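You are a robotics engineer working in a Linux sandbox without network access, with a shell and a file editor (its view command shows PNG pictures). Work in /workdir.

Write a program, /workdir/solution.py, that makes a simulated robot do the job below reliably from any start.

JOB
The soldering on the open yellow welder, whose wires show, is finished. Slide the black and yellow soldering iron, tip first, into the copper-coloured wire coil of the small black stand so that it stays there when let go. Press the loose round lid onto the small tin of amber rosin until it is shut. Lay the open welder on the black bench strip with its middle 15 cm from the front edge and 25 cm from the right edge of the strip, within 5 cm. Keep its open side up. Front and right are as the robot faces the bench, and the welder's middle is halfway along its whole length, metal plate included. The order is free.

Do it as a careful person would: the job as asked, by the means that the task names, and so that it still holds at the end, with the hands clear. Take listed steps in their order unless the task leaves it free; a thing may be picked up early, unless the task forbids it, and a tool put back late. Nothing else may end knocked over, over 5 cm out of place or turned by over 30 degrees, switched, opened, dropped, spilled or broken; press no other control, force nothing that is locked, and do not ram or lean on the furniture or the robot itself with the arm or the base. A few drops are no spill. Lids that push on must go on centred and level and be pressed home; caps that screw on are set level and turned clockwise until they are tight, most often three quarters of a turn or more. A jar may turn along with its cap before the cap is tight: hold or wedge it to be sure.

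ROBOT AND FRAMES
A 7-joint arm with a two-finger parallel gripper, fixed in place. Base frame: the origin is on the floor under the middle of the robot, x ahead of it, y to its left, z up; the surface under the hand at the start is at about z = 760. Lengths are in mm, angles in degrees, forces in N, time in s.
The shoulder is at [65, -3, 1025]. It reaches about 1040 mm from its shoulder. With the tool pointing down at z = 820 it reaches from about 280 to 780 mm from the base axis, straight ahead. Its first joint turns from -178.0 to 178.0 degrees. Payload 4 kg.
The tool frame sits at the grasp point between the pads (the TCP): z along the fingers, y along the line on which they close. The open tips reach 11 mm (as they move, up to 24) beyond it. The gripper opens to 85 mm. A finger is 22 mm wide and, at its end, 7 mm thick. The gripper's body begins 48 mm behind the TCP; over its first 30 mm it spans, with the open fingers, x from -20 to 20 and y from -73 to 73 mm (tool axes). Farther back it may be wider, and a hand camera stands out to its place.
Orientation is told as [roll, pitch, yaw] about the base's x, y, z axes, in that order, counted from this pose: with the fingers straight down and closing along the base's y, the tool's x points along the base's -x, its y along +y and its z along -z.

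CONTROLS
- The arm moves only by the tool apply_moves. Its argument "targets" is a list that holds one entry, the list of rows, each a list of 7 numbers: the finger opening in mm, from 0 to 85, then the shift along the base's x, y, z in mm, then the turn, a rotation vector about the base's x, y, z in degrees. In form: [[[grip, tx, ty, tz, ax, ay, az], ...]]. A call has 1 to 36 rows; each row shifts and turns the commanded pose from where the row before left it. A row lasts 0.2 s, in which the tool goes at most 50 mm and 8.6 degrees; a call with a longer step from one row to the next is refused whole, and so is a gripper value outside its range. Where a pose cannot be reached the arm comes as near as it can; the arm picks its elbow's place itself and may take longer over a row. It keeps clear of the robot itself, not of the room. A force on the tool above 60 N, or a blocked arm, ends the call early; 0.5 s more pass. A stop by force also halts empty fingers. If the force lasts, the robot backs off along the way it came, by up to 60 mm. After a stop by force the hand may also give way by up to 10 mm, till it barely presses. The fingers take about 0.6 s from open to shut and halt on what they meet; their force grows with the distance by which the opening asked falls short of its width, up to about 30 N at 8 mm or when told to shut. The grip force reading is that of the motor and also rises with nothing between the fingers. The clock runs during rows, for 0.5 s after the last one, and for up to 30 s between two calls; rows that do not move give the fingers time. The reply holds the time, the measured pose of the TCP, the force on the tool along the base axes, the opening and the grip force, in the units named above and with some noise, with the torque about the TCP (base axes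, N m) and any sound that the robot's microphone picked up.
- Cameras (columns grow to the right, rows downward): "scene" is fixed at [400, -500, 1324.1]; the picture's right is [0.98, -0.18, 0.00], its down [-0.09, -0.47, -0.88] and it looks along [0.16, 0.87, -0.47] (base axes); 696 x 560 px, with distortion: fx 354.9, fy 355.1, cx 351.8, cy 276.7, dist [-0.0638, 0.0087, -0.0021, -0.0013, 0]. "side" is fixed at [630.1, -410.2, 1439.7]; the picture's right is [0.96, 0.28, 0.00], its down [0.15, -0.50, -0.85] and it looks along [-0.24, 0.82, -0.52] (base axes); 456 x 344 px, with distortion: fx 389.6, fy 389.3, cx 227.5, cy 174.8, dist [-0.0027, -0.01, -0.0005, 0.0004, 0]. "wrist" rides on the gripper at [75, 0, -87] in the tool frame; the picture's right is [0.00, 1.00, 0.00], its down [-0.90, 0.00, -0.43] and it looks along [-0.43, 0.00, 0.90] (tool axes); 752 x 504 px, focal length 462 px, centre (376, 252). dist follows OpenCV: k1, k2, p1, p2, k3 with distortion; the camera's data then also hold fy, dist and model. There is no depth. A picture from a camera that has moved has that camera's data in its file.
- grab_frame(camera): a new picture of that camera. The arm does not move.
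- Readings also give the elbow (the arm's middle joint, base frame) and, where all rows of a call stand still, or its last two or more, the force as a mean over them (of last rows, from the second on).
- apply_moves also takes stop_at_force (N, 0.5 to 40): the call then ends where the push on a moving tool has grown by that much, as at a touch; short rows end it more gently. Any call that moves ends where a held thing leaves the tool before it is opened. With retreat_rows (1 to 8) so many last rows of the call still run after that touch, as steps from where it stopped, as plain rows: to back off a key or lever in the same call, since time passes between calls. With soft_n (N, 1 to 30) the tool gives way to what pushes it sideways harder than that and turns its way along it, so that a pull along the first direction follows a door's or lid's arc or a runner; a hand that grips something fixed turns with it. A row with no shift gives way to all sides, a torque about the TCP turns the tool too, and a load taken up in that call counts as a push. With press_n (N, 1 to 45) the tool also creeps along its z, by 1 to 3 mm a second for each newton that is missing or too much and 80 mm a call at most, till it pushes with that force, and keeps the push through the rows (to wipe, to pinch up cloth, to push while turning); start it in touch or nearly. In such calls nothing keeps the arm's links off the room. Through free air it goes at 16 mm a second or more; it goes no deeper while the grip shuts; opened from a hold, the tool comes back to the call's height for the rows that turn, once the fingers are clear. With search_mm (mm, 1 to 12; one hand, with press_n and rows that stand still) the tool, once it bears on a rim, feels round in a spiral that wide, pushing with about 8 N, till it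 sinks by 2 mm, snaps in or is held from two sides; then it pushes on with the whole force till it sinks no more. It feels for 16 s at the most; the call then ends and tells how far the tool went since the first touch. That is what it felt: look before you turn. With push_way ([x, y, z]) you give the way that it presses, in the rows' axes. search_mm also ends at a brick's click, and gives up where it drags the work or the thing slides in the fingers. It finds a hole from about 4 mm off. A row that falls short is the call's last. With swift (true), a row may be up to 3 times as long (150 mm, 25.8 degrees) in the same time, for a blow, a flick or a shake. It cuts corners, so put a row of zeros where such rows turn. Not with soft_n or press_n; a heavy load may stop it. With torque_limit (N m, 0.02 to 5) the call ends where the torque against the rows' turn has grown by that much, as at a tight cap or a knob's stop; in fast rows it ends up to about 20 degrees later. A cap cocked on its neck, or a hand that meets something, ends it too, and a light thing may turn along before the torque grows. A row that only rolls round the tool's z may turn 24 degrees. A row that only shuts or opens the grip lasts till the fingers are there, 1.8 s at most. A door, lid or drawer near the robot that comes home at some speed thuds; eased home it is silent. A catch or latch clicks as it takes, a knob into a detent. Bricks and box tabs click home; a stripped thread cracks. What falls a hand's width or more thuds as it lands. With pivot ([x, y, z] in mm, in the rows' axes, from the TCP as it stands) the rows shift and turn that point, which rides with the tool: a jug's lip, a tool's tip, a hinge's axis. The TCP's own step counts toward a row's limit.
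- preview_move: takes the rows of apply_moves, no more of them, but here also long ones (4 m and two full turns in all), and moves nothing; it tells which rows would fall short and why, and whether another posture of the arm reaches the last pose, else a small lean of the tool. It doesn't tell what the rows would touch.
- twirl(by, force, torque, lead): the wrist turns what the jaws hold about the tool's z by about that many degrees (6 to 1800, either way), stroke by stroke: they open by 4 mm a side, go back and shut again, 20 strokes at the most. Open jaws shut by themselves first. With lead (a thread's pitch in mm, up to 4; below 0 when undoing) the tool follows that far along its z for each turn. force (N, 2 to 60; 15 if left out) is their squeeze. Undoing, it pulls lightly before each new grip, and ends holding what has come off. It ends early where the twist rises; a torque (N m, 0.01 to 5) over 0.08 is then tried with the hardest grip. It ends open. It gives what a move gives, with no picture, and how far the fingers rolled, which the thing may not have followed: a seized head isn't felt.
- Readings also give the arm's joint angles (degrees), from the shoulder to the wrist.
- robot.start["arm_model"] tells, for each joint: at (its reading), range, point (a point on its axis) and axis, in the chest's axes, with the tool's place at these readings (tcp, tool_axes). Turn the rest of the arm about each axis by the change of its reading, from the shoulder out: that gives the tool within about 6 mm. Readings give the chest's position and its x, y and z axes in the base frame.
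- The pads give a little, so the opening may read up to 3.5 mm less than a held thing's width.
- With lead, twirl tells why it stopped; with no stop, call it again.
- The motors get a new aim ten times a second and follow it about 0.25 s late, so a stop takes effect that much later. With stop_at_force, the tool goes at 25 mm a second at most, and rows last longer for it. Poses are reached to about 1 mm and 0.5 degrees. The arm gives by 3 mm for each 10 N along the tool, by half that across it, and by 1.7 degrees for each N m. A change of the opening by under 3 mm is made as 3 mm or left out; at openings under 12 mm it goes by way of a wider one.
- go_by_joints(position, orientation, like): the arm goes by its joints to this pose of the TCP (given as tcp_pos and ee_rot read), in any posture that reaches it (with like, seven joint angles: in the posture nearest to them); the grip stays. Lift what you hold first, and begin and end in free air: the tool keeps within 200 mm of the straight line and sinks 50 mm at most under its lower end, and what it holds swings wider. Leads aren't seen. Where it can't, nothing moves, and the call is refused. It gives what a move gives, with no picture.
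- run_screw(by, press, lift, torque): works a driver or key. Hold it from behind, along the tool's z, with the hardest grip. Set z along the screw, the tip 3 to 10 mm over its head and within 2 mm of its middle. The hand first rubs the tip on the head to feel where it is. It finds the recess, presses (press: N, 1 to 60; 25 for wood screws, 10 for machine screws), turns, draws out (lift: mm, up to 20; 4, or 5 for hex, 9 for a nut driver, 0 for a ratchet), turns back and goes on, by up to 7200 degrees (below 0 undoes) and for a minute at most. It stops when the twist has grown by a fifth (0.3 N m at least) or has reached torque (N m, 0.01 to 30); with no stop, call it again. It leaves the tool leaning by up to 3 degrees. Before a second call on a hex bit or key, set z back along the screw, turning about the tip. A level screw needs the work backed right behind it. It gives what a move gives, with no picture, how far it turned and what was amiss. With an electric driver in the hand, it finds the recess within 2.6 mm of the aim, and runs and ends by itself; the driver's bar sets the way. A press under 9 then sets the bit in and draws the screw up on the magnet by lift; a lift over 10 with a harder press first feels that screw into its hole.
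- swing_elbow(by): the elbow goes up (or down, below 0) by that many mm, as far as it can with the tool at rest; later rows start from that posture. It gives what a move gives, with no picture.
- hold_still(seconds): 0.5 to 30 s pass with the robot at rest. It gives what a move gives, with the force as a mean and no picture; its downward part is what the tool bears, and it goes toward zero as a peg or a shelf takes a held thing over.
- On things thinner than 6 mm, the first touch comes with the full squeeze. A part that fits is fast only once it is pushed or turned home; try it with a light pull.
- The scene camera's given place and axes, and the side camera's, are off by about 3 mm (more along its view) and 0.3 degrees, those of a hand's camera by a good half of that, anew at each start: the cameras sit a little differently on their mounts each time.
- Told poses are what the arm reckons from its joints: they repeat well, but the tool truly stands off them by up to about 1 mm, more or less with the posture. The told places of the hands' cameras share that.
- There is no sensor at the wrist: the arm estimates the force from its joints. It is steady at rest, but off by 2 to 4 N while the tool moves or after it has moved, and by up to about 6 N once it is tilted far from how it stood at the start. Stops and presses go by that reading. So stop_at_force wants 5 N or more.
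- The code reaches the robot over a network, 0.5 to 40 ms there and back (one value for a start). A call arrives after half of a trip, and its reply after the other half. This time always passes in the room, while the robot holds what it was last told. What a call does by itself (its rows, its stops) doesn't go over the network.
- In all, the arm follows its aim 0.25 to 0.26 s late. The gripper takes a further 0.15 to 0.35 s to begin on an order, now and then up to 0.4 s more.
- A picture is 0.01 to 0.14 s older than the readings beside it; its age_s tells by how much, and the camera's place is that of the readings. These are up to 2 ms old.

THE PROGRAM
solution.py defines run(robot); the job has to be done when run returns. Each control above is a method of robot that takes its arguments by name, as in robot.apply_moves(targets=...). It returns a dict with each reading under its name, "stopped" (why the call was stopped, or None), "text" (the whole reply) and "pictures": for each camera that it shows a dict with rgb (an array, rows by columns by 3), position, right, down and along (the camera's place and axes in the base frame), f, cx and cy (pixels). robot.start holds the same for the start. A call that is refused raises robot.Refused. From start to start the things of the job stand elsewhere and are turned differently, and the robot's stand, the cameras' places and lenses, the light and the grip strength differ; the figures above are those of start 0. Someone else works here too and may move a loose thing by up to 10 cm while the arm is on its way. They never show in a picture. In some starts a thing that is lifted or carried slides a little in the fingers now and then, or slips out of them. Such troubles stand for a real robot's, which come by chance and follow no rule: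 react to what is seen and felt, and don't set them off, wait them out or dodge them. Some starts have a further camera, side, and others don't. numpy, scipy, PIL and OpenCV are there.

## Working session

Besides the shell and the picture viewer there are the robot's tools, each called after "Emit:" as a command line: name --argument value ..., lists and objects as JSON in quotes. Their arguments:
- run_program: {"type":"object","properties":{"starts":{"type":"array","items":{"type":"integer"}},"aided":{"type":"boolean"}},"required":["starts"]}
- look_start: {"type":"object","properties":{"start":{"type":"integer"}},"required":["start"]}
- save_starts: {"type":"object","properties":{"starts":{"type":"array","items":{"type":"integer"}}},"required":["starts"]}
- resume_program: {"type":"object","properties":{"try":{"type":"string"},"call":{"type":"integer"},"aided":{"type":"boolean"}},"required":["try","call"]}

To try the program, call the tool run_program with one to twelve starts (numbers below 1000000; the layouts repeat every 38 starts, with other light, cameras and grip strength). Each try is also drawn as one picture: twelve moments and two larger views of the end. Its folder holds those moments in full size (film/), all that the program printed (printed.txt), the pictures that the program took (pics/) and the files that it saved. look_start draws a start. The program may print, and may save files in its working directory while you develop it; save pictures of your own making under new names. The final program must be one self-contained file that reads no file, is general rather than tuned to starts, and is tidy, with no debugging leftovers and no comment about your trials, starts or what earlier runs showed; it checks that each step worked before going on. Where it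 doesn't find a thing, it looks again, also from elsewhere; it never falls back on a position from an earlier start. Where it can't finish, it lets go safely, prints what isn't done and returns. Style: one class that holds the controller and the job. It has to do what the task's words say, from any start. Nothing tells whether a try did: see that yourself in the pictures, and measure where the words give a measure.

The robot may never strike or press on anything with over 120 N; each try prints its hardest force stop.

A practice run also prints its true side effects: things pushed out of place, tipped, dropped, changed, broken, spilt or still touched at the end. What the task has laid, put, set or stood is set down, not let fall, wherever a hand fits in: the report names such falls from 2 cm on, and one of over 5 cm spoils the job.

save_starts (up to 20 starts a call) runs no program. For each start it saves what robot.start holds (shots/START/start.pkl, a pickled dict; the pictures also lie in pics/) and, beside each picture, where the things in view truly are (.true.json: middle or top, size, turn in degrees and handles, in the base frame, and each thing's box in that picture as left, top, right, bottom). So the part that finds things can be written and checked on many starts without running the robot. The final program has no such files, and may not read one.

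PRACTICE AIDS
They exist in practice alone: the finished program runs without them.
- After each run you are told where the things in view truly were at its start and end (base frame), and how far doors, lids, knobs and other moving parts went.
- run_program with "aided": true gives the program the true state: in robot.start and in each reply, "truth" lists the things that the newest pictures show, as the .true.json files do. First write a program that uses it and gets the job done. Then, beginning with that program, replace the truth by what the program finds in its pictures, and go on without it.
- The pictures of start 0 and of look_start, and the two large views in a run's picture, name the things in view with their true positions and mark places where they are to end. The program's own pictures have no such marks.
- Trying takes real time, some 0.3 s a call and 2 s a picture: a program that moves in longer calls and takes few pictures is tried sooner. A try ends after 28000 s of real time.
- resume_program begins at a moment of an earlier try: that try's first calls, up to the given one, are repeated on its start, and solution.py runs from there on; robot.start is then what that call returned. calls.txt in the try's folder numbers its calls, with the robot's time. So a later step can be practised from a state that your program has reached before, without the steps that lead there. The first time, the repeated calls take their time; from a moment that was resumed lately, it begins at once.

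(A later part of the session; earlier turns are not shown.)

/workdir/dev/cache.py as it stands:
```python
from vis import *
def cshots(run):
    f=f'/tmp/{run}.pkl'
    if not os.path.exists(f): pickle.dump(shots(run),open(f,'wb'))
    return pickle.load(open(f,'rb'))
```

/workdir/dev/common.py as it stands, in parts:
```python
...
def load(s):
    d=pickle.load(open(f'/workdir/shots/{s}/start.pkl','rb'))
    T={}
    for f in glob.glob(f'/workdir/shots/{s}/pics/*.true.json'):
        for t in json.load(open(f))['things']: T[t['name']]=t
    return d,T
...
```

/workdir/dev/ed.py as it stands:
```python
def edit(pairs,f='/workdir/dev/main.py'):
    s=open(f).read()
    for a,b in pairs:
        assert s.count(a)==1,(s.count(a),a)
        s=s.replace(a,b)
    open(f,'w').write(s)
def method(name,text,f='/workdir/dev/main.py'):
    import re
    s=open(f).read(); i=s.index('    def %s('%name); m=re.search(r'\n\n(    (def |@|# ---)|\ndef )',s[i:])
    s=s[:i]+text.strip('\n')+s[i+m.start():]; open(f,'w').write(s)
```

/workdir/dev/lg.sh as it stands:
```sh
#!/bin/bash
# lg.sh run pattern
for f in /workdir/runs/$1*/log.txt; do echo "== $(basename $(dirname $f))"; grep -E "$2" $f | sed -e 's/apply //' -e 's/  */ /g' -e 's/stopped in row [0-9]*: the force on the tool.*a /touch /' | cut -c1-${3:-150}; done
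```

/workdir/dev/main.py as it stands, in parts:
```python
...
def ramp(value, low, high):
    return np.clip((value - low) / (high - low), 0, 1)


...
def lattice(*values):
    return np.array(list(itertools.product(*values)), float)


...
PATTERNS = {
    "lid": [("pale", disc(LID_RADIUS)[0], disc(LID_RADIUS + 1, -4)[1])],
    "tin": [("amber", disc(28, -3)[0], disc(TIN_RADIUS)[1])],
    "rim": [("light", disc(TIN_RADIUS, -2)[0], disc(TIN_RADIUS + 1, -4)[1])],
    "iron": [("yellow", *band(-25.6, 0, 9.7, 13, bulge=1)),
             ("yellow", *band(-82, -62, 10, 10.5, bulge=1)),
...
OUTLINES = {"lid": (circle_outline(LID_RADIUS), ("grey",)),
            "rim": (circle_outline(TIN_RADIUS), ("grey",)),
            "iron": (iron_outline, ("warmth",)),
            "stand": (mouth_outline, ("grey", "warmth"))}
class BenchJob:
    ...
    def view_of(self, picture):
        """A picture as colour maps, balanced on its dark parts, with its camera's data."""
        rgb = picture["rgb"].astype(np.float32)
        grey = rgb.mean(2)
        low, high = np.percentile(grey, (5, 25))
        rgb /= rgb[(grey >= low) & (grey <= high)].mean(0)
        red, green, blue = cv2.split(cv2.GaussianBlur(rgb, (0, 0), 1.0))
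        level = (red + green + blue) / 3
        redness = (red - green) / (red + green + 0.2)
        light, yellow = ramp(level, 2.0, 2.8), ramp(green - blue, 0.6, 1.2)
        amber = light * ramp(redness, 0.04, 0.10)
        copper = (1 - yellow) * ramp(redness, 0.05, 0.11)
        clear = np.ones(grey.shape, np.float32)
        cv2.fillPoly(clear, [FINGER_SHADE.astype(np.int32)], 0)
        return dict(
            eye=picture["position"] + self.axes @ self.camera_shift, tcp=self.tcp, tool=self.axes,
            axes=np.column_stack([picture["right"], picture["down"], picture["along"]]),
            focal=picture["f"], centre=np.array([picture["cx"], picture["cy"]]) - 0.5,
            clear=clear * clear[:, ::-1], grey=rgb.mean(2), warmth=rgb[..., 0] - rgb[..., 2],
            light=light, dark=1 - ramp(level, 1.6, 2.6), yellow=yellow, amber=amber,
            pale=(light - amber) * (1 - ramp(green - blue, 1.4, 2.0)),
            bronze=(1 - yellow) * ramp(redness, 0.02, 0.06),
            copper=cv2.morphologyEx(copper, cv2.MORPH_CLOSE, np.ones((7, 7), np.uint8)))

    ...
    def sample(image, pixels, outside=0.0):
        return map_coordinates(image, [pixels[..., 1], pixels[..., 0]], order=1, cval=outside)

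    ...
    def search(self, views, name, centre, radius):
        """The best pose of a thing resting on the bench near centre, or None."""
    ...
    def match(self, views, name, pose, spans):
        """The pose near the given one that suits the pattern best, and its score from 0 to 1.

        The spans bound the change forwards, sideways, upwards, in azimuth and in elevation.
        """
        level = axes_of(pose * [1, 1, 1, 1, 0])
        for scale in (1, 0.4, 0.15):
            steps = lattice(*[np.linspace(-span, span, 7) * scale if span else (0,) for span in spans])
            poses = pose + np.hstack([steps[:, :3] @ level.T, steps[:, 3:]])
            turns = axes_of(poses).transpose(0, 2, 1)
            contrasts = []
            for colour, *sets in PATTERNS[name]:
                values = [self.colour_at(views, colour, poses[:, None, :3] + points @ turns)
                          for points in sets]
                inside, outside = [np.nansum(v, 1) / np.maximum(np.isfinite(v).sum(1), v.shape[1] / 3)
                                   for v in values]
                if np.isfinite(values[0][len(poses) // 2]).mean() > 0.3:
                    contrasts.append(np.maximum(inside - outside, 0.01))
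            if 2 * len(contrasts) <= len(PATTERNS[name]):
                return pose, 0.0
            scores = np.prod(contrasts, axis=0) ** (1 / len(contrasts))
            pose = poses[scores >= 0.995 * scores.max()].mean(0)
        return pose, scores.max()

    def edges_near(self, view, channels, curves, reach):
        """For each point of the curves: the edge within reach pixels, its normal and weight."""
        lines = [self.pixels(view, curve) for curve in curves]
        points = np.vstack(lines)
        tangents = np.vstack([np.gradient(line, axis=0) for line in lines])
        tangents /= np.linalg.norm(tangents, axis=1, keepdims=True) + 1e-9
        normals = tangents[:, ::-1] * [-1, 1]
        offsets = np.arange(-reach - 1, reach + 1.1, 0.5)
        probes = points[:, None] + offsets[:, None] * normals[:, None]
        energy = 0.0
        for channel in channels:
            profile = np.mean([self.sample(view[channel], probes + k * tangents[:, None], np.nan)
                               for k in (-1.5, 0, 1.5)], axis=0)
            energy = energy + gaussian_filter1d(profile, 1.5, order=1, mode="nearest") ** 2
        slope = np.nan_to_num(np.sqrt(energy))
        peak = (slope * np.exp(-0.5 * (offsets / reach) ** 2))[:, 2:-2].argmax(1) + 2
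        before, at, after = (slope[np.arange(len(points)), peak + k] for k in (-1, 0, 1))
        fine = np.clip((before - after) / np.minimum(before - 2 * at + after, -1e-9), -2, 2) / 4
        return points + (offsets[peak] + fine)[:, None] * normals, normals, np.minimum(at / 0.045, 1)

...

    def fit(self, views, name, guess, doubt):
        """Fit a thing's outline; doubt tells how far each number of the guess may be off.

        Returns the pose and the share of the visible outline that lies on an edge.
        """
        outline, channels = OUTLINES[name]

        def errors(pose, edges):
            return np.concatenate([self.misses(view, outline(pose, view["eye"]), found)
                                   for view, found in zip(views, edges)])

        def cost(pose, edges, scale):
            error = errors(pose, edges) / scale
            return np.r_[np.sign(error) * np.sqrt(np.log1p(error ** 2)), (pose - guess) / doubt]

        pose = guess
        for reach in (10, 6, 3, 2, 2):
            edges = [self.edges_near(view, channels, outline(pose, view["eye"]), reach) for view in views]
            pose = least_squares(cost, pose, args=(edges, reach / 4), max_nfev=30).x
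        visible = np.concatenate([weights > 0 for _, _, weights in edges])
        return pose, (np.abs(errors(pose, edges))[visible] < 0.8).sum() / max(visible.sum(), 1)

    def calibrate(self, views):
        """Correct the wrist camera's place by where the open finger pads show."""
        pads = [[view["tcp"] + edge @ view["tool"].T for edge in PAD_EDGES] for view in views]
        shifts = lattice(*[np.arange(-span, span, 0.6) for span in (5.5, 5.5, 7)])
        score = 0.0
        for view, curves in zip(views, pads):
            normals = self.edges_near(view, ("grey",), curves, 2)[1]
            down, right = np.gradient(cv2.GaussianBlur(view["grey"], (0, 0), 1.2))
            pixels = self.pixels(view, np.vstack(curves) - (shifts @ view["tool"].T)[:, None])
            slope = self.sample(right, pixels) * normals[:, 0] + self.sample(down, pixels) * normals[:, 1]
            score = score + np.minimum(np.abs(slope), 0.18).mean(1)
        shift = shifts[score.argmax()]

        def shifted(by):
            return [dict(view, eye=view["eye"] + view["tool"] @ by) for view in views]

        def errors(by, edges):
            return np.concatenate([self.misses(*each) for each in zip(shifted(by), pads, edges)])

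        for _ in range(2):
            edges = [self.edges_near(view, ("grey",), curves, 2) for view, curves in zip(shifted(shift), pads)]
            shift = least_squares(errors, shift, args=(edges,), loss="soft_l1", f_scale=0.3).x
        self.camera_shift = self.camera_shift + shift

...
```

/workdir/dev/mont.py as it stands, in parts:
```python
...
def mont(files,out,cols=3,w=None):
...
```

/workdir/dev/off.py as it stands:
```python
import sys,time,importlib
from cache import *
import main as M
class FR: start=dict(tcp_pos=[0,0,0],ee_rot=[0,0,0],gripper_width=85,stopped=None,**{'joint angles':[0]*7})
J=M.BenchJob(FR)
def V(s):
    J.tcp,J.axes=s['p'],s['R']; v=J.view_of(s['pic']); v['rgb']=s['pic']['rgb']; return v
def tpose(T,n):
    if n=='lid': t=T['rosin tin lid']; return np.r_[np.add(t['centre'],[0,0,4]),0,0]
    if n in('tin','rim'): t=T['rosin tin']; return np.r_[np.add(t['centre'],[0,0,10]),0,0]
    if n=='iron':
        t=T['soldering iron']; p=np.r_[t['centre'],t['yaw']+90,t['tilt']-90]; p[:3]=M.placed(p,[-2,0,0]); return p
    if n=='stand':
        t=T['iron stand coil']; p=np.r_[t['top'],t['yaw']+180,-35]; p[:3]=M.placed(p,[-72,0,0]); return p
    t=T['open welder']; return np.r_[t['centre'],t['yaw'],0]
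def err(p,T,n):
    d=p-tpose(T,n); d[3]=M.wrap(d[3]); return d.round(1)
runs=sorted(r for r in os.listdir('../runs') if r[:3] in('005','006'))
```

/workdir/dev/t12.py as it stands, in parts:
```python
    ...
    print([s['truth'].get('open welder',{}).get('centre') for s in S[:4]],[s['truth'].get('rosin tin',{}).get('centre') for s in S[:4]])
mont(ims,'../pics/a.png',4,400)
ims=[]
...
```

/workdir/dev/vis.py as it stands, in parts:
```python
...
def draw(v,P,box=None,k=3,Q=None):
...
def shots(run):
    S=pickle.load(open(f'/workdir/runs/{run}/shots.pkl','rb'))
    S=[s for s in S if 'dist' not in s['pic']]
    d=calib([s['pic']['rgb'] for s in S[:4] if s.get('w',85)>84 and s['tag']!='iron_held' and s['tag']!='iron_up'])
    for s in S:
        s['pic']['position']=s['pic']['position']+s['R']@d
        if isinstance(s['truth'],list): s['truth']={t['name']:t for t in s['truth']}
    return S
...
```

```bash
cd /workdir/dev; ./lg.sh 008_start27 "fit rim|put_lid_on|press_lid/(feel|press)|FAIL|moved|heard|fit lid.* 45\. |take/set|calib" 140 | head -64; ./lg.sh 008_start15 "take_lid|take/|FAIL|moved|put_lid_on/press" | head -14;  ./lg.sh 008_start8 "slide_iron|FAIL|moved|match stand|put_lid_on/press" | head -24
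```

```text
== 008_start27
 calibrate [-0.6 2. -1.7]
 fit lid [449. 370.2 767. 45. 0.9] 1.00 err [-1. 0.2 -1. ]
30 43.9 take_lid/take/set_opening [449. 370.3 777.3] F [1. 1.2 1. ] w 64.8 q [45 48 2 86 -2 46 2]
 pic 9 put_lid_on/sight_tin/view_from
 pic 10 put_lid_on/sight_tin/view_from
 fit rim [571.8 470. 780.5 -4.3 -0. ] 0.60 err [ 0.8 13. 0.5]
37 49.8 put_lid_on/carry/move [573. 470.9 810.3] F [0.5 0.1 1. ] w 64.8 q [43 68 3 35 -3 78 0]
38 50.7 put_lid_on/settle/move [572.5 471. 803.5] F [ 0. -0.6 -0.8] w 64.8 q [43 68 3 35 -3 77 0]
39 52.5 shut_tin/put_lid_on/press_down [573.1 471.2 797. ] F [-1.1 -2.2 8.3] w 64.8 q [44 68 3 36 -3 76 0]
40 53.8 shut_tin/put_lid_on/press_down [573.7 472.1 796.3] F [-2.1 -3. 13.6] w 64.8 q [44 68 4 36 -3 76 0]
41 55.3 put_lid_on/release/set_opening [573.6 472. 796.3] F [ 0.5 -0.7 0.4] w 85.2 q [44 68 4 36 -2 76 0]
42 56.8 put_lid_on/release/move [572.9 471.2 840.3] F [ 0.3 0.4 -0.1] w 85.2 q [43 66 3 31 -3 82 0]
 fit lid [574.6 473.3 783. 45. -8.6] 0.61 err [-0.4 1.3 -3. ]
!! FAIL the lid lies askew
 fit lid [574.6 473. 783.7 45. -7.6] 0.61 err [-0.4 1. -2.3]
!! moved rosin tin [572.0, 457.0, 770.0] 159.0 -> [570.0, 460.0, 770.0] 159.0 0
61 79.9 take_lid/take/set_opening [575. 474.2 796.7] F [3. 0.7 4.1] w 65.3 q [ 47 69 19 35 -18 78 6]
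!! moved rosin tin lid [494.0, 533.0, 767.0] -93.0 -> [494.0, 533.0, 764.0] -92.0 0
 fit lid [493.1 533.3 766.4 45. 1.5] 1.00 err [-0.9 0.3 -1.6]
82 108.7 take_lid/take/set_opening [492.9 533.5 777.8] F [0.2 0.6 2.2] w 65.5 q [52 67 2 41 -2 72 1]
 pic 20 put_lid_on/sight_tin/view_from
 fit rim [568.5 470.7 780.4 0.5 0. ] 0.60 err [-1.5 10.7 0.4]
87 113.7 put_lid_on/carry/move [569.8 471.7 810.4] F [0.6 0. 0.6] w 65.5 q [44 67 3 35 -3 78 1]
88 114.6 put_lid_on/settle/move [569.4 471.5 803.8] F [ 0.3 0.1 -0.4] w 65.5 q [44 68 3 36 -3 77 1]
89 116.3 shut_tin/put_lid_on/press_down [569.9 472. 797.8] F [-1.5 -1.8 8. ] w 65.5 q [44 68 3 36 -3 76 1]
90 117.6 shut_tin/put_lid_on/press_down [570.4 472.8 797. ] F [-2.5 -2.2 12.6] w 65.5 q [44 68 3 36 -3 76 1]
91 119.3 put_lid_on/release/set_opening [570.5 472.8 797. ] F [-0.3 -0.3 -0.1] w 85.2 q [44 68 3 36 -3 76 1]
92 120.8 put_lid_on/release/move [569.6 471.5 841.4] F [ 2.4 0. -1. ] w 85.2 q [44 66 3 32 -3 82 0]
 fit lid [570.8 473.4 783.7 45. -6.5] 0.64 err [-1.2 0.4 -2.3]
!! FAIL the lid lies askew
 fit lid [570.9 473.3 783.5 45. -6.2] 0.62 err [-1.1 0.3 -2.5]
!! moved rosin tin [571.0, 460.0, 770.0] 159.0 -> [568.0, 464.0, 770.0] 159.0 0
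!! moved rosin tin lid [572.0, 473.0, 782.0] -101.0 -> [571.0, 471.0, 785.0] -108.0 12
111 143.8 take_lid/take/set_opening [572. 473.4 796.5] F [ 2. -1.2 3.1] w 64.8 q [ 48 69 19 36 -18 77 6]
!! moved rosin tin lid [491.0, 530.0, 770.0] -108.0 -> [491.0, 531.0, 764.0] -109.0 0
 fit lid [489.7 531.5 766.9 45. 1.9] 1.00 err [-1.3 0.5 -1.1]
132 173.1 take_lid/take/set_opening [489.3 531.3 777.6] F [1.4 0.8 1.5] w 64.8 q [51 66 2 43 -2 70 1]
 pic 30 put_lid_on/sight_tin/view_from
 fit rim [567.4 464.5 779.6 -6. -0. ] 0.90 err [-0.6 0.5 -0.4]
137 178.0 put_lid_on/carry/move [567.8 464.4 811. ] F [ 1.6 -0.7 1.6] w 64.8 q [43 66 3 38 -2 76 1]
138 178.9 put_lid_on/settle/move [568.4 465.1 803.8] F [1.1 0.4 3. ] w 64.8 q [43 66 3 38 -2 75 1]
139 180.6 shut_tin/put_lid_on/press_down [568.3 465.3 797.1] F [0.3 1.2 6.3] w 64.8 q [43 67 3 39 -3 75 1]
140 181.9 shut_tin/put_lid_on/press_down [568.6 466. 795.8] F [-0.9 -0.9 13.9] w 64.8 q [43 67 3 39 -3 74 1]
141 183.5 put_lid_on/release/set_opening [568.6 466. 795.8] F [0.3 1.4 3.3] w 85.2 q [43 66 3 39 -3 74 1]
142 185.0 put_lid_on/release/move [568.9 465. 843.2] F [ 1.6 1.2 -1.7] w 85.2 q [43 65 3 35 -2 81 1]
 fit lid [569.3 466.8 785.2 45. -4.4] 1.00 err [-0.7 0.8 -1.8]
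153 198.9 press_lid/feel/move [569.5 467.2 810.3] F [1.5 0.9 3. ] w 0.0 q [ 48 67 19 38 -18 77 7] !! touch []
154 201.0 press_lid/feel/move [569.8 466.7 810.1] F [0.1 0.6 2.3] w 0.0 q [ 48 67 19 37 -17 78 6] !! touch []
155 203.9 shut_tin/press_lid/press_down [573.1 470.5 809.1] F [-7.4 -7.7 44.8] w 0.0 q [ 47 68 18 36 -17 78 6]
!! moved rosin tin [569.0, 464.0, 770.0] 159.0 -> [566.0, 461.0, 770.0] 159.0 0
!! moved rosin tin lid [571.0, 467.0, 782.0] -117.0 -> [568.0, 463.0, 783.0] -117.0 5
 fit lid [567.2 464.1 785.2 45. -4.3] 0.98 err [-0.8 1.1 -1.8]
!! FAIL the lid is not home
 fit lid [567.2 464.3 785. 45. -4.7] 0.98 err [-0.8 1.3 -2. ]
174 228.7 press_lid/feel/move [567.7 464.6 810.1] F [-0.1 0.2 1.3] w 0.0 q [ 48 66 20 39 -18 77 7] !! touch []
175 230.8 press_lid/feel/move [567.3 464.4 810.2] F [ 0.6 -0.5 1.3] w 0.0 q [ 48 66 20 39 -18 77 7] !! touch []
176 233.7 shut_tin/press_lid/press_down [571. 467.8 809.1] F [-7.6 -7.6 45.3] w 0.0 q [ 48 67 20 38 -18 77 7]
!! moved rosin tin [566.0, 461.0, 770.0] 159.0 -> [563.0, 458.0, 770.0] 158.0 0
!! moved rosin tin lid [568.0, 464.0, 782.0] -117.0 -> [565.0, 460.0, 783.0] -118.0 5
 fit lid [563.7 461.3 785.1 45. -4.2] 0.99 err [-1.3 1.3 -1.9]
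!! FAIL the lid is not home
 fit lid [563.9 461.1 785.1 45. -4.6] 0.98 err [-1.1 1.1 -1.9]
195 257.9 press_lid/feel/move [563.5 461.7 810.3] F [0.8 1.2 0.4] w 0.0 q [ 48 65 19 42 -18 75 7] !! touch []
== 008_start15
!! refused go_by_joints {'position': [13.525170816059806, 644.0176877923074, 1087.9731922123315], 'orientation': [0.0, 28.000000000000014, -120.591294
!! refused go_by_joints {'position': [-13.243500485543617, 559.6740410292847, 960.0162969544087], 'orientation': [0.0, 23.999999999999996, -120.626866
26 35.5 take_lid/hover/move [ 21.1 614.2 884.9] F [ 1.1 -0.6 1.3] w 85.3 q [ 88 50 -12 60 9 71 -5]
27 36.8 take_lid/hover/move [ 21.4 615.3 822.5] F [ 2.3 -0.8 2. ] w 85.3 q [ 88 54 -11 64 10 63 -6]
 pic 8 _run_code/shut_tin/take_lid
29 39.6 take/feel/move [ 20.9 614.6 777.7] F [ 1.4 -2.1 2.1] w 85.3 q [ 89 57 -10 66 11 58 -7]
30 41.2 take_lid/take/set_opening [ 20.8 615.2 778.2] F [ 1.5 -2.3 3.9] w 65.5 q [ 89 57 -11 66 11 58 -7]
31 42.7 shut_tin/take_lid/move [ 21.2 615.3 808.4] F [ 1.6 -0.5 1.1] w 65.5 q [ 89 55 -11 64 10 62 -6]
39 49.9 shut_tin/put_lid_on/press_down [147.9 680.4 798.1] F [ 0.2 -1.1 6.8] w 65.5 q [80 66 -8 41 8 73 -4]
46 57.1 shut_tin/put_lid_on/press_down [152. 670.8 794.3] F [-0.3 -0.9 6. ] w 65.5 q [79 65 -8 45 8 71 -4]
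47 58.4 shut_tin/put_lid_on/press_down [152.1 671.1 794.2] F [-0.9 -5.2 15.5] w 65.5 q [79 65 -8 45 8 71 -4]
!! FAIL the fingers missed the lid
!! moved rosin tin lid [152.0, 672.0, 780.0] -57.0 -> [152.0, 669.0, 780.0] -57.0 0
== 008_start8
!! refused go_by_joints {'position': [48.67925153764905, 673.6233050690746, 1087.9731922123315], 'orientation': [0.0, 28.000000000000014, -121.8676078
 match stand [346.2 491.3 836. 43.9 -35. ] 0.92 err [-0.4 2.2 -0.3 -0.1 0. ]
!! refused go_by_joints {'position': [87.7823034528124, 526.7164790848551, 960.0162969544087], 'orientation': [0.0, 23.999999999999996, -124.032262163
37 49.3 shut_tin/put_lid_on/press_down [186.8 680.6 794.7] F [-1.4 0.5 4.4] w 64.6 q [78 67 -4 39 4 74 -1]
38 50.6 shut_tin/put_lid_on/press_down [187. 681.5 794.3] F [-1.7 -2.8 14.2] w 64.6 q [78 67 -4 39 4 73 -1]
!! moved rosin tin [187.0, 684.0, 770.0] -143.0 -> [187.0, 689.0, 770.0] -143.0 0
!! moved rosin tin lid [187.0, 685.0, 780.0] -49.0 -> [187.0, 689.0, 779.0] -49.0 0
 match stand [346.7 489.4 836. 43.5 -35. ] 1.00 err [ 0.2 0.4 -0.3 -0.5 0. ]
 match stand [346.5 489.5 836. 44.5 -35. ] 0.98 err [-0.1 0.5 -0.3 0.5 0. ]
 match stand [348.6 489.3 836. 44.8 -35. ] 1.00 err [ 2. 0.3 -0.3 0.8 0. ]
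 match stand [347.9 490. 836. 44.1 -35. ] 0.98 err [ 1.4 1. -0.3 0.1 0. ]
85 118.8 slide_iron/feel/move [276.9 421.2 921.6] F [-1. -0.1 -2.7] w 20.5 q [ 83 22 22 109 -4 36 -17]
 pic 21 _run_code/stow_iron/slide_iron
 match stand [346.4 488.5 836.1 44. -35. ] 0.00 err [-0.2 -0.6 -0.2 -0. 0. ]
87 121.3 slide_iron/carry/move [249. 394.7 946.9] F [ 0.5 1.3 -1.2] w 20.5 q [ 88 15 24 112 0 39 -23]
88 122.4 slide_iron/carry/move [248.8 394.3 972.8] F [-2.2 0.6 -1.6] w 20.5 q [ 89 13 24 110 1 44 -24]
!! moved soldering iron [533.0, 288.0, 777.0] 53.0 -> [534.0, 288.0, 773.0] 54.0 92
 match stand [347.1 489.5 836. 43.4 -35. ] 1.00 err [ 0.5 0.5 -0.3 -0.6 0. ]
 match stand [347. 489.6 836. 44.1 -35. ] 0.99 err [ 0.4 0.6 -0.3 0.1 0. ]
 match stand [348.2 488.9 836. 44.3 -35. ] 1.00 err [ 1.6 -0.2 -0.3 0.3 0. ]
 match stand [347.8 489.4 836. 44.5 -35. ] 0.99 err [ 1.2 0.4 -0.3 0.5 0. ]
119 181.4 slide_iron/feel/move [275.7 417.7 914.4] F [-1.4 -0.3 -2. ] w 20.5 q [ 84 20 21 115 0 26 -21]
 pic 29 _run_code/stow_iron/slide_iron
```

```bash
cd /workdir/dev; grep -h refused ../runs/008_start8/log.txt | head -2 | cut -c150-600; grep -B4 "FAIL the fingers" ../runs/008_start15/log.txt | cut -c1-150; grep -E "fit iron|aim_iron" ../runs/008_start8/log.txt | head -20 | sed 's/  */ /g'| cut -c1-120
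cat >> off.py <<'E'
def L(run):
    S=pickle.load(open(f'/workdir/runs/{run}/shots.pkl','rb'))
    for s in S: s['pic']['rgb']=cv2.imdecode(s['pic']['rgb'],1); s['pic']['position']=s['pic']['position']+s['R']@s['shift']
    return S
def bgr(s): return s['pic']['rgb'][...,::-1].copy()
E
cat > show.py <<'E'
from off import *
ims=[]
for a in sys.argv[3:]:
    r,k=a.split(':'); S=L(r)
    for i in k.split(','):
        im=bgr(S[int(i)]); cv2.putText(im,f"{r} {i} {S[int(i)]['tag'][-30:]}",(5,495),0,0.6,(0,255,0)); ims.append(im)
mont(ims,'../pics/a.png',int(sys.argv[1]),int(sys.argv[2]))
E
python3 show.py 3 560 008_start27:9,10,20,30 008_start15:9,10 008_start8:9,20,21
```

```text
85214767], 'like': [99.09008970620998, 15, 0, 100, 0, 50, -40.957697558357665]} it found no way there; nothing moved
334785], 'like': [95.76849450036828, 15, 0, 100, 0, 50, -39.80075666371613]} it found no way there; nothing moved
58 72.0 apply press_lid/hover/move [152.4 670.5 884.7] F [2.3 0.1 2.5] w 0.0 q [ 87  61  18  37 -16  84   6]
59 73.3 apply press_lid/hover/move [152.5 671.2 817.7] F [ 1.7 -1.2  1.2] w 0.0 q [ 87  64  17  42 -16  76   7]
60 75.4 apply press_lid/feel/move [152.7 672.  808.1] F [ 0.9 -1.1  2.8] w 0.0 q [ 87  64  16  44 -16  74   7] !! stopped in row 8: the force on the t
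61 77.1 apply press_lid/feel/move [152.6 672.  807.8] F [ 1.5 -1.7 11.9] w 0.0 q [ 88  64  17  44 -15  73   7]
!! FAIL the fingers missed the lid
 fit iron [533.6 288.7 772.7 144.2 1.6] 1.00 err [-0. -0.1 -0.2 0.2 -0.4]
 fit iron [533.5 288.4 772.3 144.3 1.9] 0.86 err [-0.1 -0.5 -0.6 0.3 -0.1]
75 105.2 apply aim_iron/carry/move [564.2 266.4 812.7] F [-1.8 0.5 1.6] w 20.5 q [ 5 86 -29 20 -14 112 126]
 pic 17 _run_code/stow_iron/aim_iron
 fit iron [533.9 288.2 802.8 144.3 1.5] 0.75 err [ 0.2 -0.6 -0.2 -0.7 -0.5]
 fit iron [533.9 288.2 802.8 144.3 1.5] 0.75 err [ 0.2 -0.6 -0.2 -0.7 -0.5]
77 107.9 apply aim_iron/carry/move [540.2 283.5 958.2] F [-0.6 2. -2.4] w 20.5 q [ 11 48 -23 56 -2 87 116]
78 111.6 apply aim_iron/carry/move [313.9 391.5 962.6] F [ 0.3 -0.2 -2. ] w 20.5 q [ 82 14 26 112 -3 34 -12]
 pic 18 _run_code/stow_iron/aim_iron
80 113.5 apply aim_iron/carry/move [247.4 459. 962.8] F [-0.6 -0.4 -3.5] w 20.5 q [ 93 19 25 105 1 38 -26]
 pic 19 _run_code/stow_iron/aim_iron
 fit iron [264.6 476.6 932.9 44.6 -33.6] 0.67 err [ 0.9 0.7 -0.2 4.6 -0.6]
 fit iron [264.6 476.7 933.3 44.6 -33.7] 0.65 err [ 0.9 0.7 0.2 4.6 -0.7]
82 115.5 apply aim_iron/carry/move [246.7 391.6 940.1] F [-0.8 0.3 -1.3] w 20.5 q [ 93 13 27 118 4 30 -28]
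 pic 20 _run_code/stow_iron/aim_iron
 fit iron [264.1 408.9 910.6 43.8 -33.6] 0.70 err [ 0.4 -0.1 0.5 4.8 -0.6]
 fit iron [264.5 409.1 906.2 44.5 -28.7] 0.70 err [ 0.8 0.2 -3.9 5.5 4.3]
84 117.1 apply aim_iron/settle/move [262.8 407.1 933.8] F [ 0.6 0.3 -1. ] w 20.5 q [ 86 18 23 111 -3 37 -19]
 fit iron [535.4 286.7 772.9 144.1 1.5] 0.99 err [-0.2 -0.1 -0. 0.1 -0.5]
 fit iron [535.2 286.3 772.7 144.1 1.8] 0.85 err [-0.4 -0.5 -0.2 0.1 -0.2]
```

View /workdir/pics/a.png

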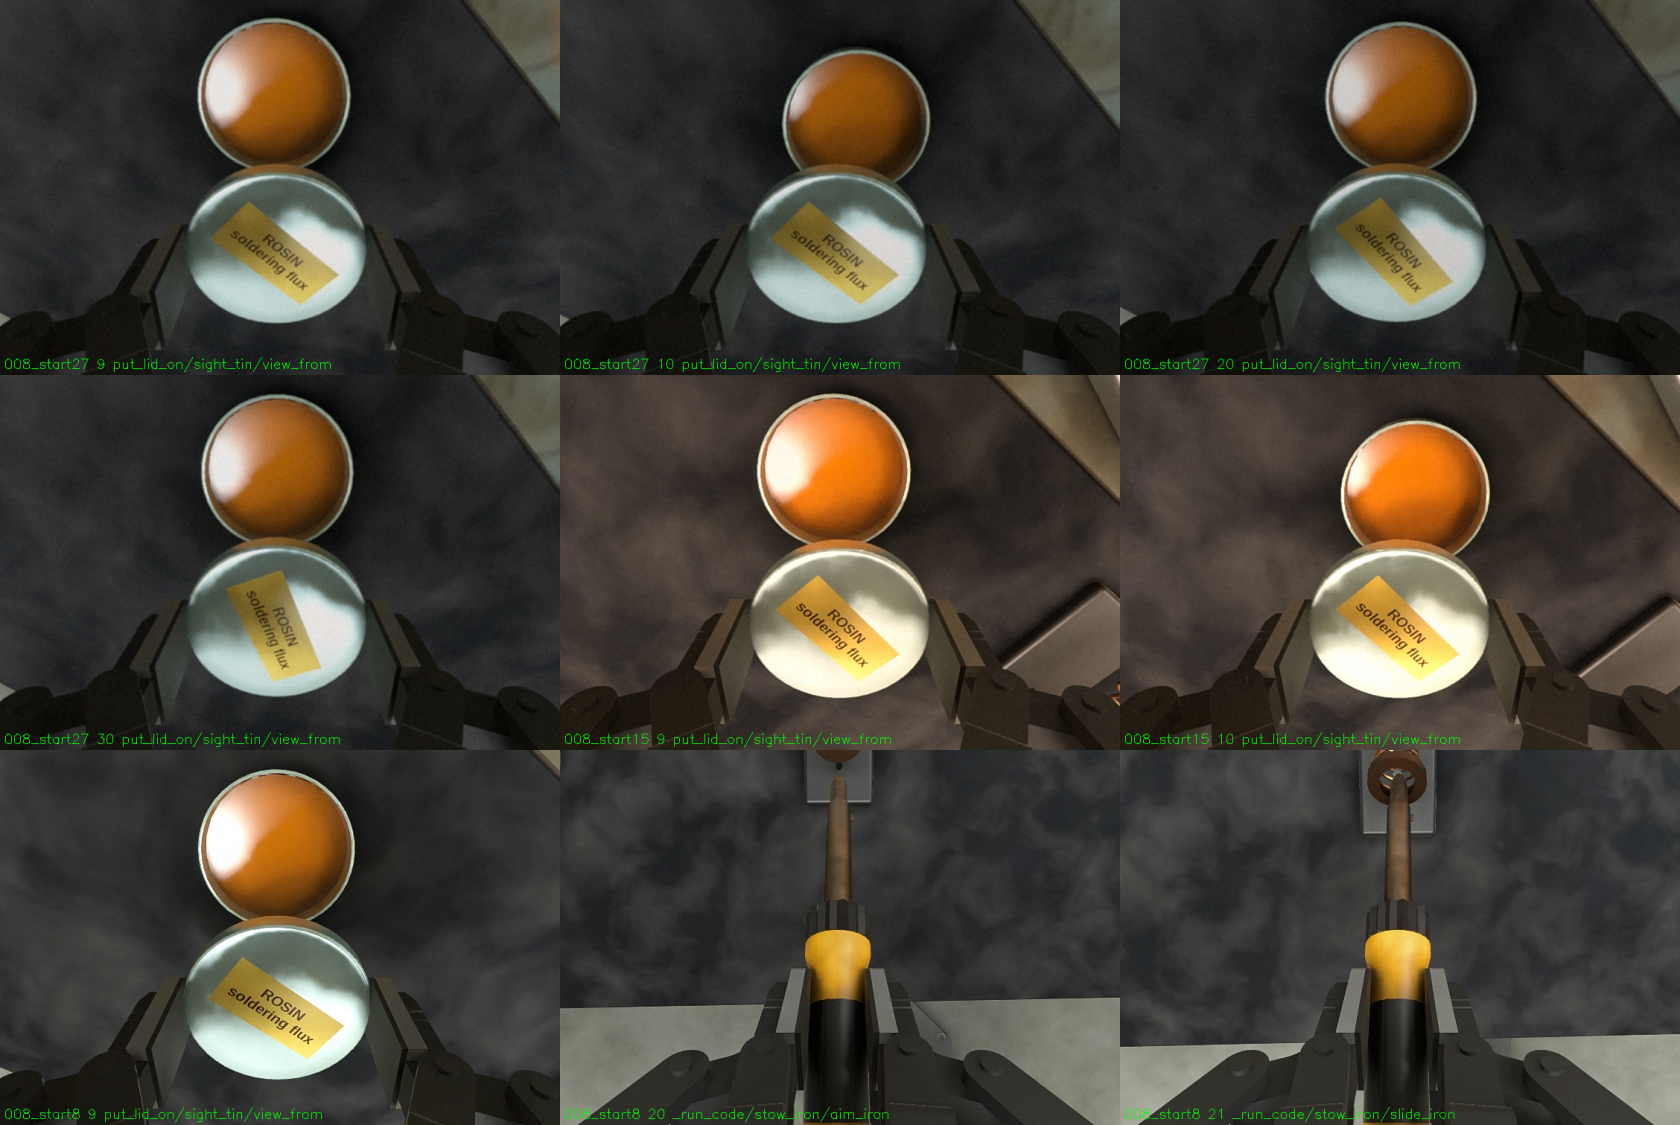

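```bash
cd /workdir/dev; python3 - <<'E'
from ed import *
edit([
('''        amber = light * ramp(redness, 0.04, 0.10)
''','''        amber = ramp(red - blue, 0.8, 1.6) * ramp(redness, 0.04, 0.10)
'''),
('pale=(light - amber) * (1','pale=light * (1 - amber) * (1'),
('if 2 * len(contrasts) <= len(PATTERNS[name]):','if 2 * len(contrasts) < len(PATTERNS[name]):'),
('''    def edges_near(self, view, channels, curves, reach):
        """For each point of the curves: the edge within reach pixels, its normal and weight."""
        lines = [self.pixels(view, curve) for curve in curves]
        points = np.vstack(lines)
        tangents = np.vstack([np.gradient(line, axis=0) for line in lines])
        tangents /= np.linalg.norm(tangents, axis=1, keepdims=True) + 1e-9
        normals = tangents[:, ::-1] * [-1, 1]
''','''    def traced(self, view, curves):
        """The points of the curves in the picture, with their tangents and normals."""
        lines = [self.pixels(view, curve) for curve in curves]
        tangents = np.vstack([np.gradient(line, axis=0) for line in lines])
        tangents /= np.linalg.norm(tangents, axis=1, keepdims=True) + 1e-9
        return np.vstack(lines), tangents, tangents[:, ::-1] * [-1, 1]

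    def edge_scores(self, view, curves, shifts):
        """For each shift of the curves, how strong the edges are on which they then lie."""
        normals = self.traced(view, curves)[2]
        down, right = np.gradient(cv2.GaussianBlur(view["grey"], (0, 0), 1.2))
        pixels = self.pixels(view, np.vstack(curves) + shifts[:, None])
        slope = self.sample(right, pixels) * normals[:, 0] + self.sample(down, pixels) * normals[:, 1]
        return np.minimum(np.abs(slope), 0.18).mean(1)

    def edges_near(self, view, channels, curves, reach):
        """For each point of the curves: the edge within reach pixels, its normal and weight."""
        points, tangents, normals = self.traced(view, curves)
'''),
('''        score = 0.0
        for view, curves in zip(views, pads):
            normals = self.edges_near(view, ("grey",), curves, 2)[1]
            down, right = np.gradient(cv2.GaussianBlur(view["grey"], (0, 0), 1.2))
            pixels = self.pixels(view, np.vstack(curves) - (shifts @ view["tool"].T)[:, None])
            slope = self.sample(right, pixels) * normals[:, 0] + self.sample(down, pixels) * normals[:, 1]
            score = score + np.minimum(np.abs(slope), 0.18).mean(1)
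        shift = shifts[score.argmax()]
''','''        scores = sum(self.edge_scores(view, curves, -shifts @ view["tool"].T)
                     for view, curves in zip(views, pads))
        shift = shifts[scores.argmax()]
'''),
('def fit(self, views, name, guess, doubt):','def fit(self, views, name, guess, doubt, reaches=(10, 6, 3, 2, 2)):'),
('for reach in (10, 6, 3, 2, 2):','for reach in reaches:'),
('''        visible = np.concatenate([weights > 0 for _, _, weights in edges])
        return pose, (np.abs(errors(pose, edges))[visible] < 0.8).sum() / max(visible.sum(), 1)
''','''        weights = np.concatenate([found[2] for found in edges])
        hits = (weights > 0.8) & (np.abs(errors(pose, edges)) < 1.0)
        return pose, hits.sum() / max((weights > 0).sum(), len(weights) / 2)

    def fit_circle(self, view, name, guess):
        """Fit the lid's top or the tin's rim, level at the guessed height and near the guess."""
        shifts = lattice(*[np.arange(-14, 14, 0.35)] * 2, (0,))
        shift = shifts[self.edge_scores(view, OUTLINES[name][0](guess, view["eye"]), shifts).argmax()]
        return self.fit([view], name, guess + np.r_[shift, 0, 0], (3, 3, 0.1, 0.01, 0.01), (2, 2))
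'''),
])
E
cat > t13.py <<'E'
from off import *
np.set_printoptions(precision=1)
ims=[]
for r in ['007_start1','008_start3','008_start8','008_start15','008_start27']:
    S=L(r); print(r); n=0
    for i,s in enumerate(S[:32]):
        T=s['truth']
        if s['tag'].endswith('view_from'):
            v=V(s); p,sh=J.fit_circle(v,'rim',tpose(T,'rim')+[5,-7,0,0,0]); q=J.search([v],'tin',p,130); print('  rim',i,err(p,T,'rim')[:3],'%.2f'%sh,'wrong %.2f'%J.fit_circle(v,'rim',tpose(T,'rim')+[25,-7,0,0,0])[1],'tin %.2f'%J.last_score,None if q is None else err(q,T,'rim')[:2])
            if n==0: ims.append(draw(s['pic'],pix(s['pic'],M.OUTLINES['lid'][0](s['held'],None)[0]),(240,200,510,450),2)); n=1
        if s['tag'].endswith('take_lid') and i<10:
            v=V(s); p,sh=J.fit_circle(v,'lid',tpose(T,'lid')+[5,-7,0,0,0]); print('  lid',i,err(p,T,'lid')[:3],'%.2f'%sh)
            P=pix(s['pic'],M.OUTLINES['lid'][0](p,None)[0]); ims.append(draw(s['pic'],P,(240,150,510,400),2))
mont(ims[:9],'../pics/a.png',3)
E
python3 t13.py
```

```text
007_start1
  lid 8 [ 0.3  0.6 -0.1] 0.97
  rim 9 [-0.1 -0.3  0.1] 0.90 wrong 0.15 tin 0.79 [-2.8  0.1]
008_start3
  lid 8 [ 0.3 -0.2 -0.3] 0.93
  rim 9 [ 0.3 -0.6 -0.1] 0.90 wrong 0.27 tin 0.87 [-2.3  0.9]
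  rim 10 [ 0.2 -0.4  0.1] 0.82 wrong 0.22 tin 0.94 [ 2.5 -1. ]
  rim 11 [ 0.  -0.1 -0. ] 0.82 wrong 0.27 tin 0.93 [ 1.8 -0.7]
  rim 12 [-0.1 -0.1 -0.2] 0.97 wrong 0.22 tin 0.81 [-3.1 -0.8]
008_start8
  lid 8 [ 0.7  0.2 -0.3] 0.95
  rim 9 [ 0.4 -0.3  0.2] 0.92 wrong 0.13 tin 0.89 [-1.6  1.4]
008_start15
  lid 8 [ 0.1  0.1 -0.2] 1.00
  rim 9 [0.5 0.5 0.3] 0.93 wrong 0.17 tin 0.87 [-2.   1.6]
  rim 10 [0.4 0.5 0.1] 0.78 wrong 0.15 tin 0.85 [2.8 0.5]
  rim 11 [-0.7 -0.5  0.1] 0.87 wrong 0.15 tin 0.85 [-2.3  0.9]
008_start27
  lid 8 [-0.4 -0.1 -0.2] 0.50
  rim 9 [-1.   0.1 -0.3] 0.92 wrong 0.23 tin 0.90 [-2.   2.3]
  rim 10 [-0.8  0.3 -0.2] 0.80 wrong 0.27 tin 0.84 [-0.4  2.2]
  rim 20 [-0.7  0.3 -0.2] 0.92 wrong 0.22 tin 0.89 [-1.3  2.5]
  rim 30 [-0.6  0.5 -0.2] 0.92 wrong 0.15 tin 0.87 [ 0.  -1.5]
```

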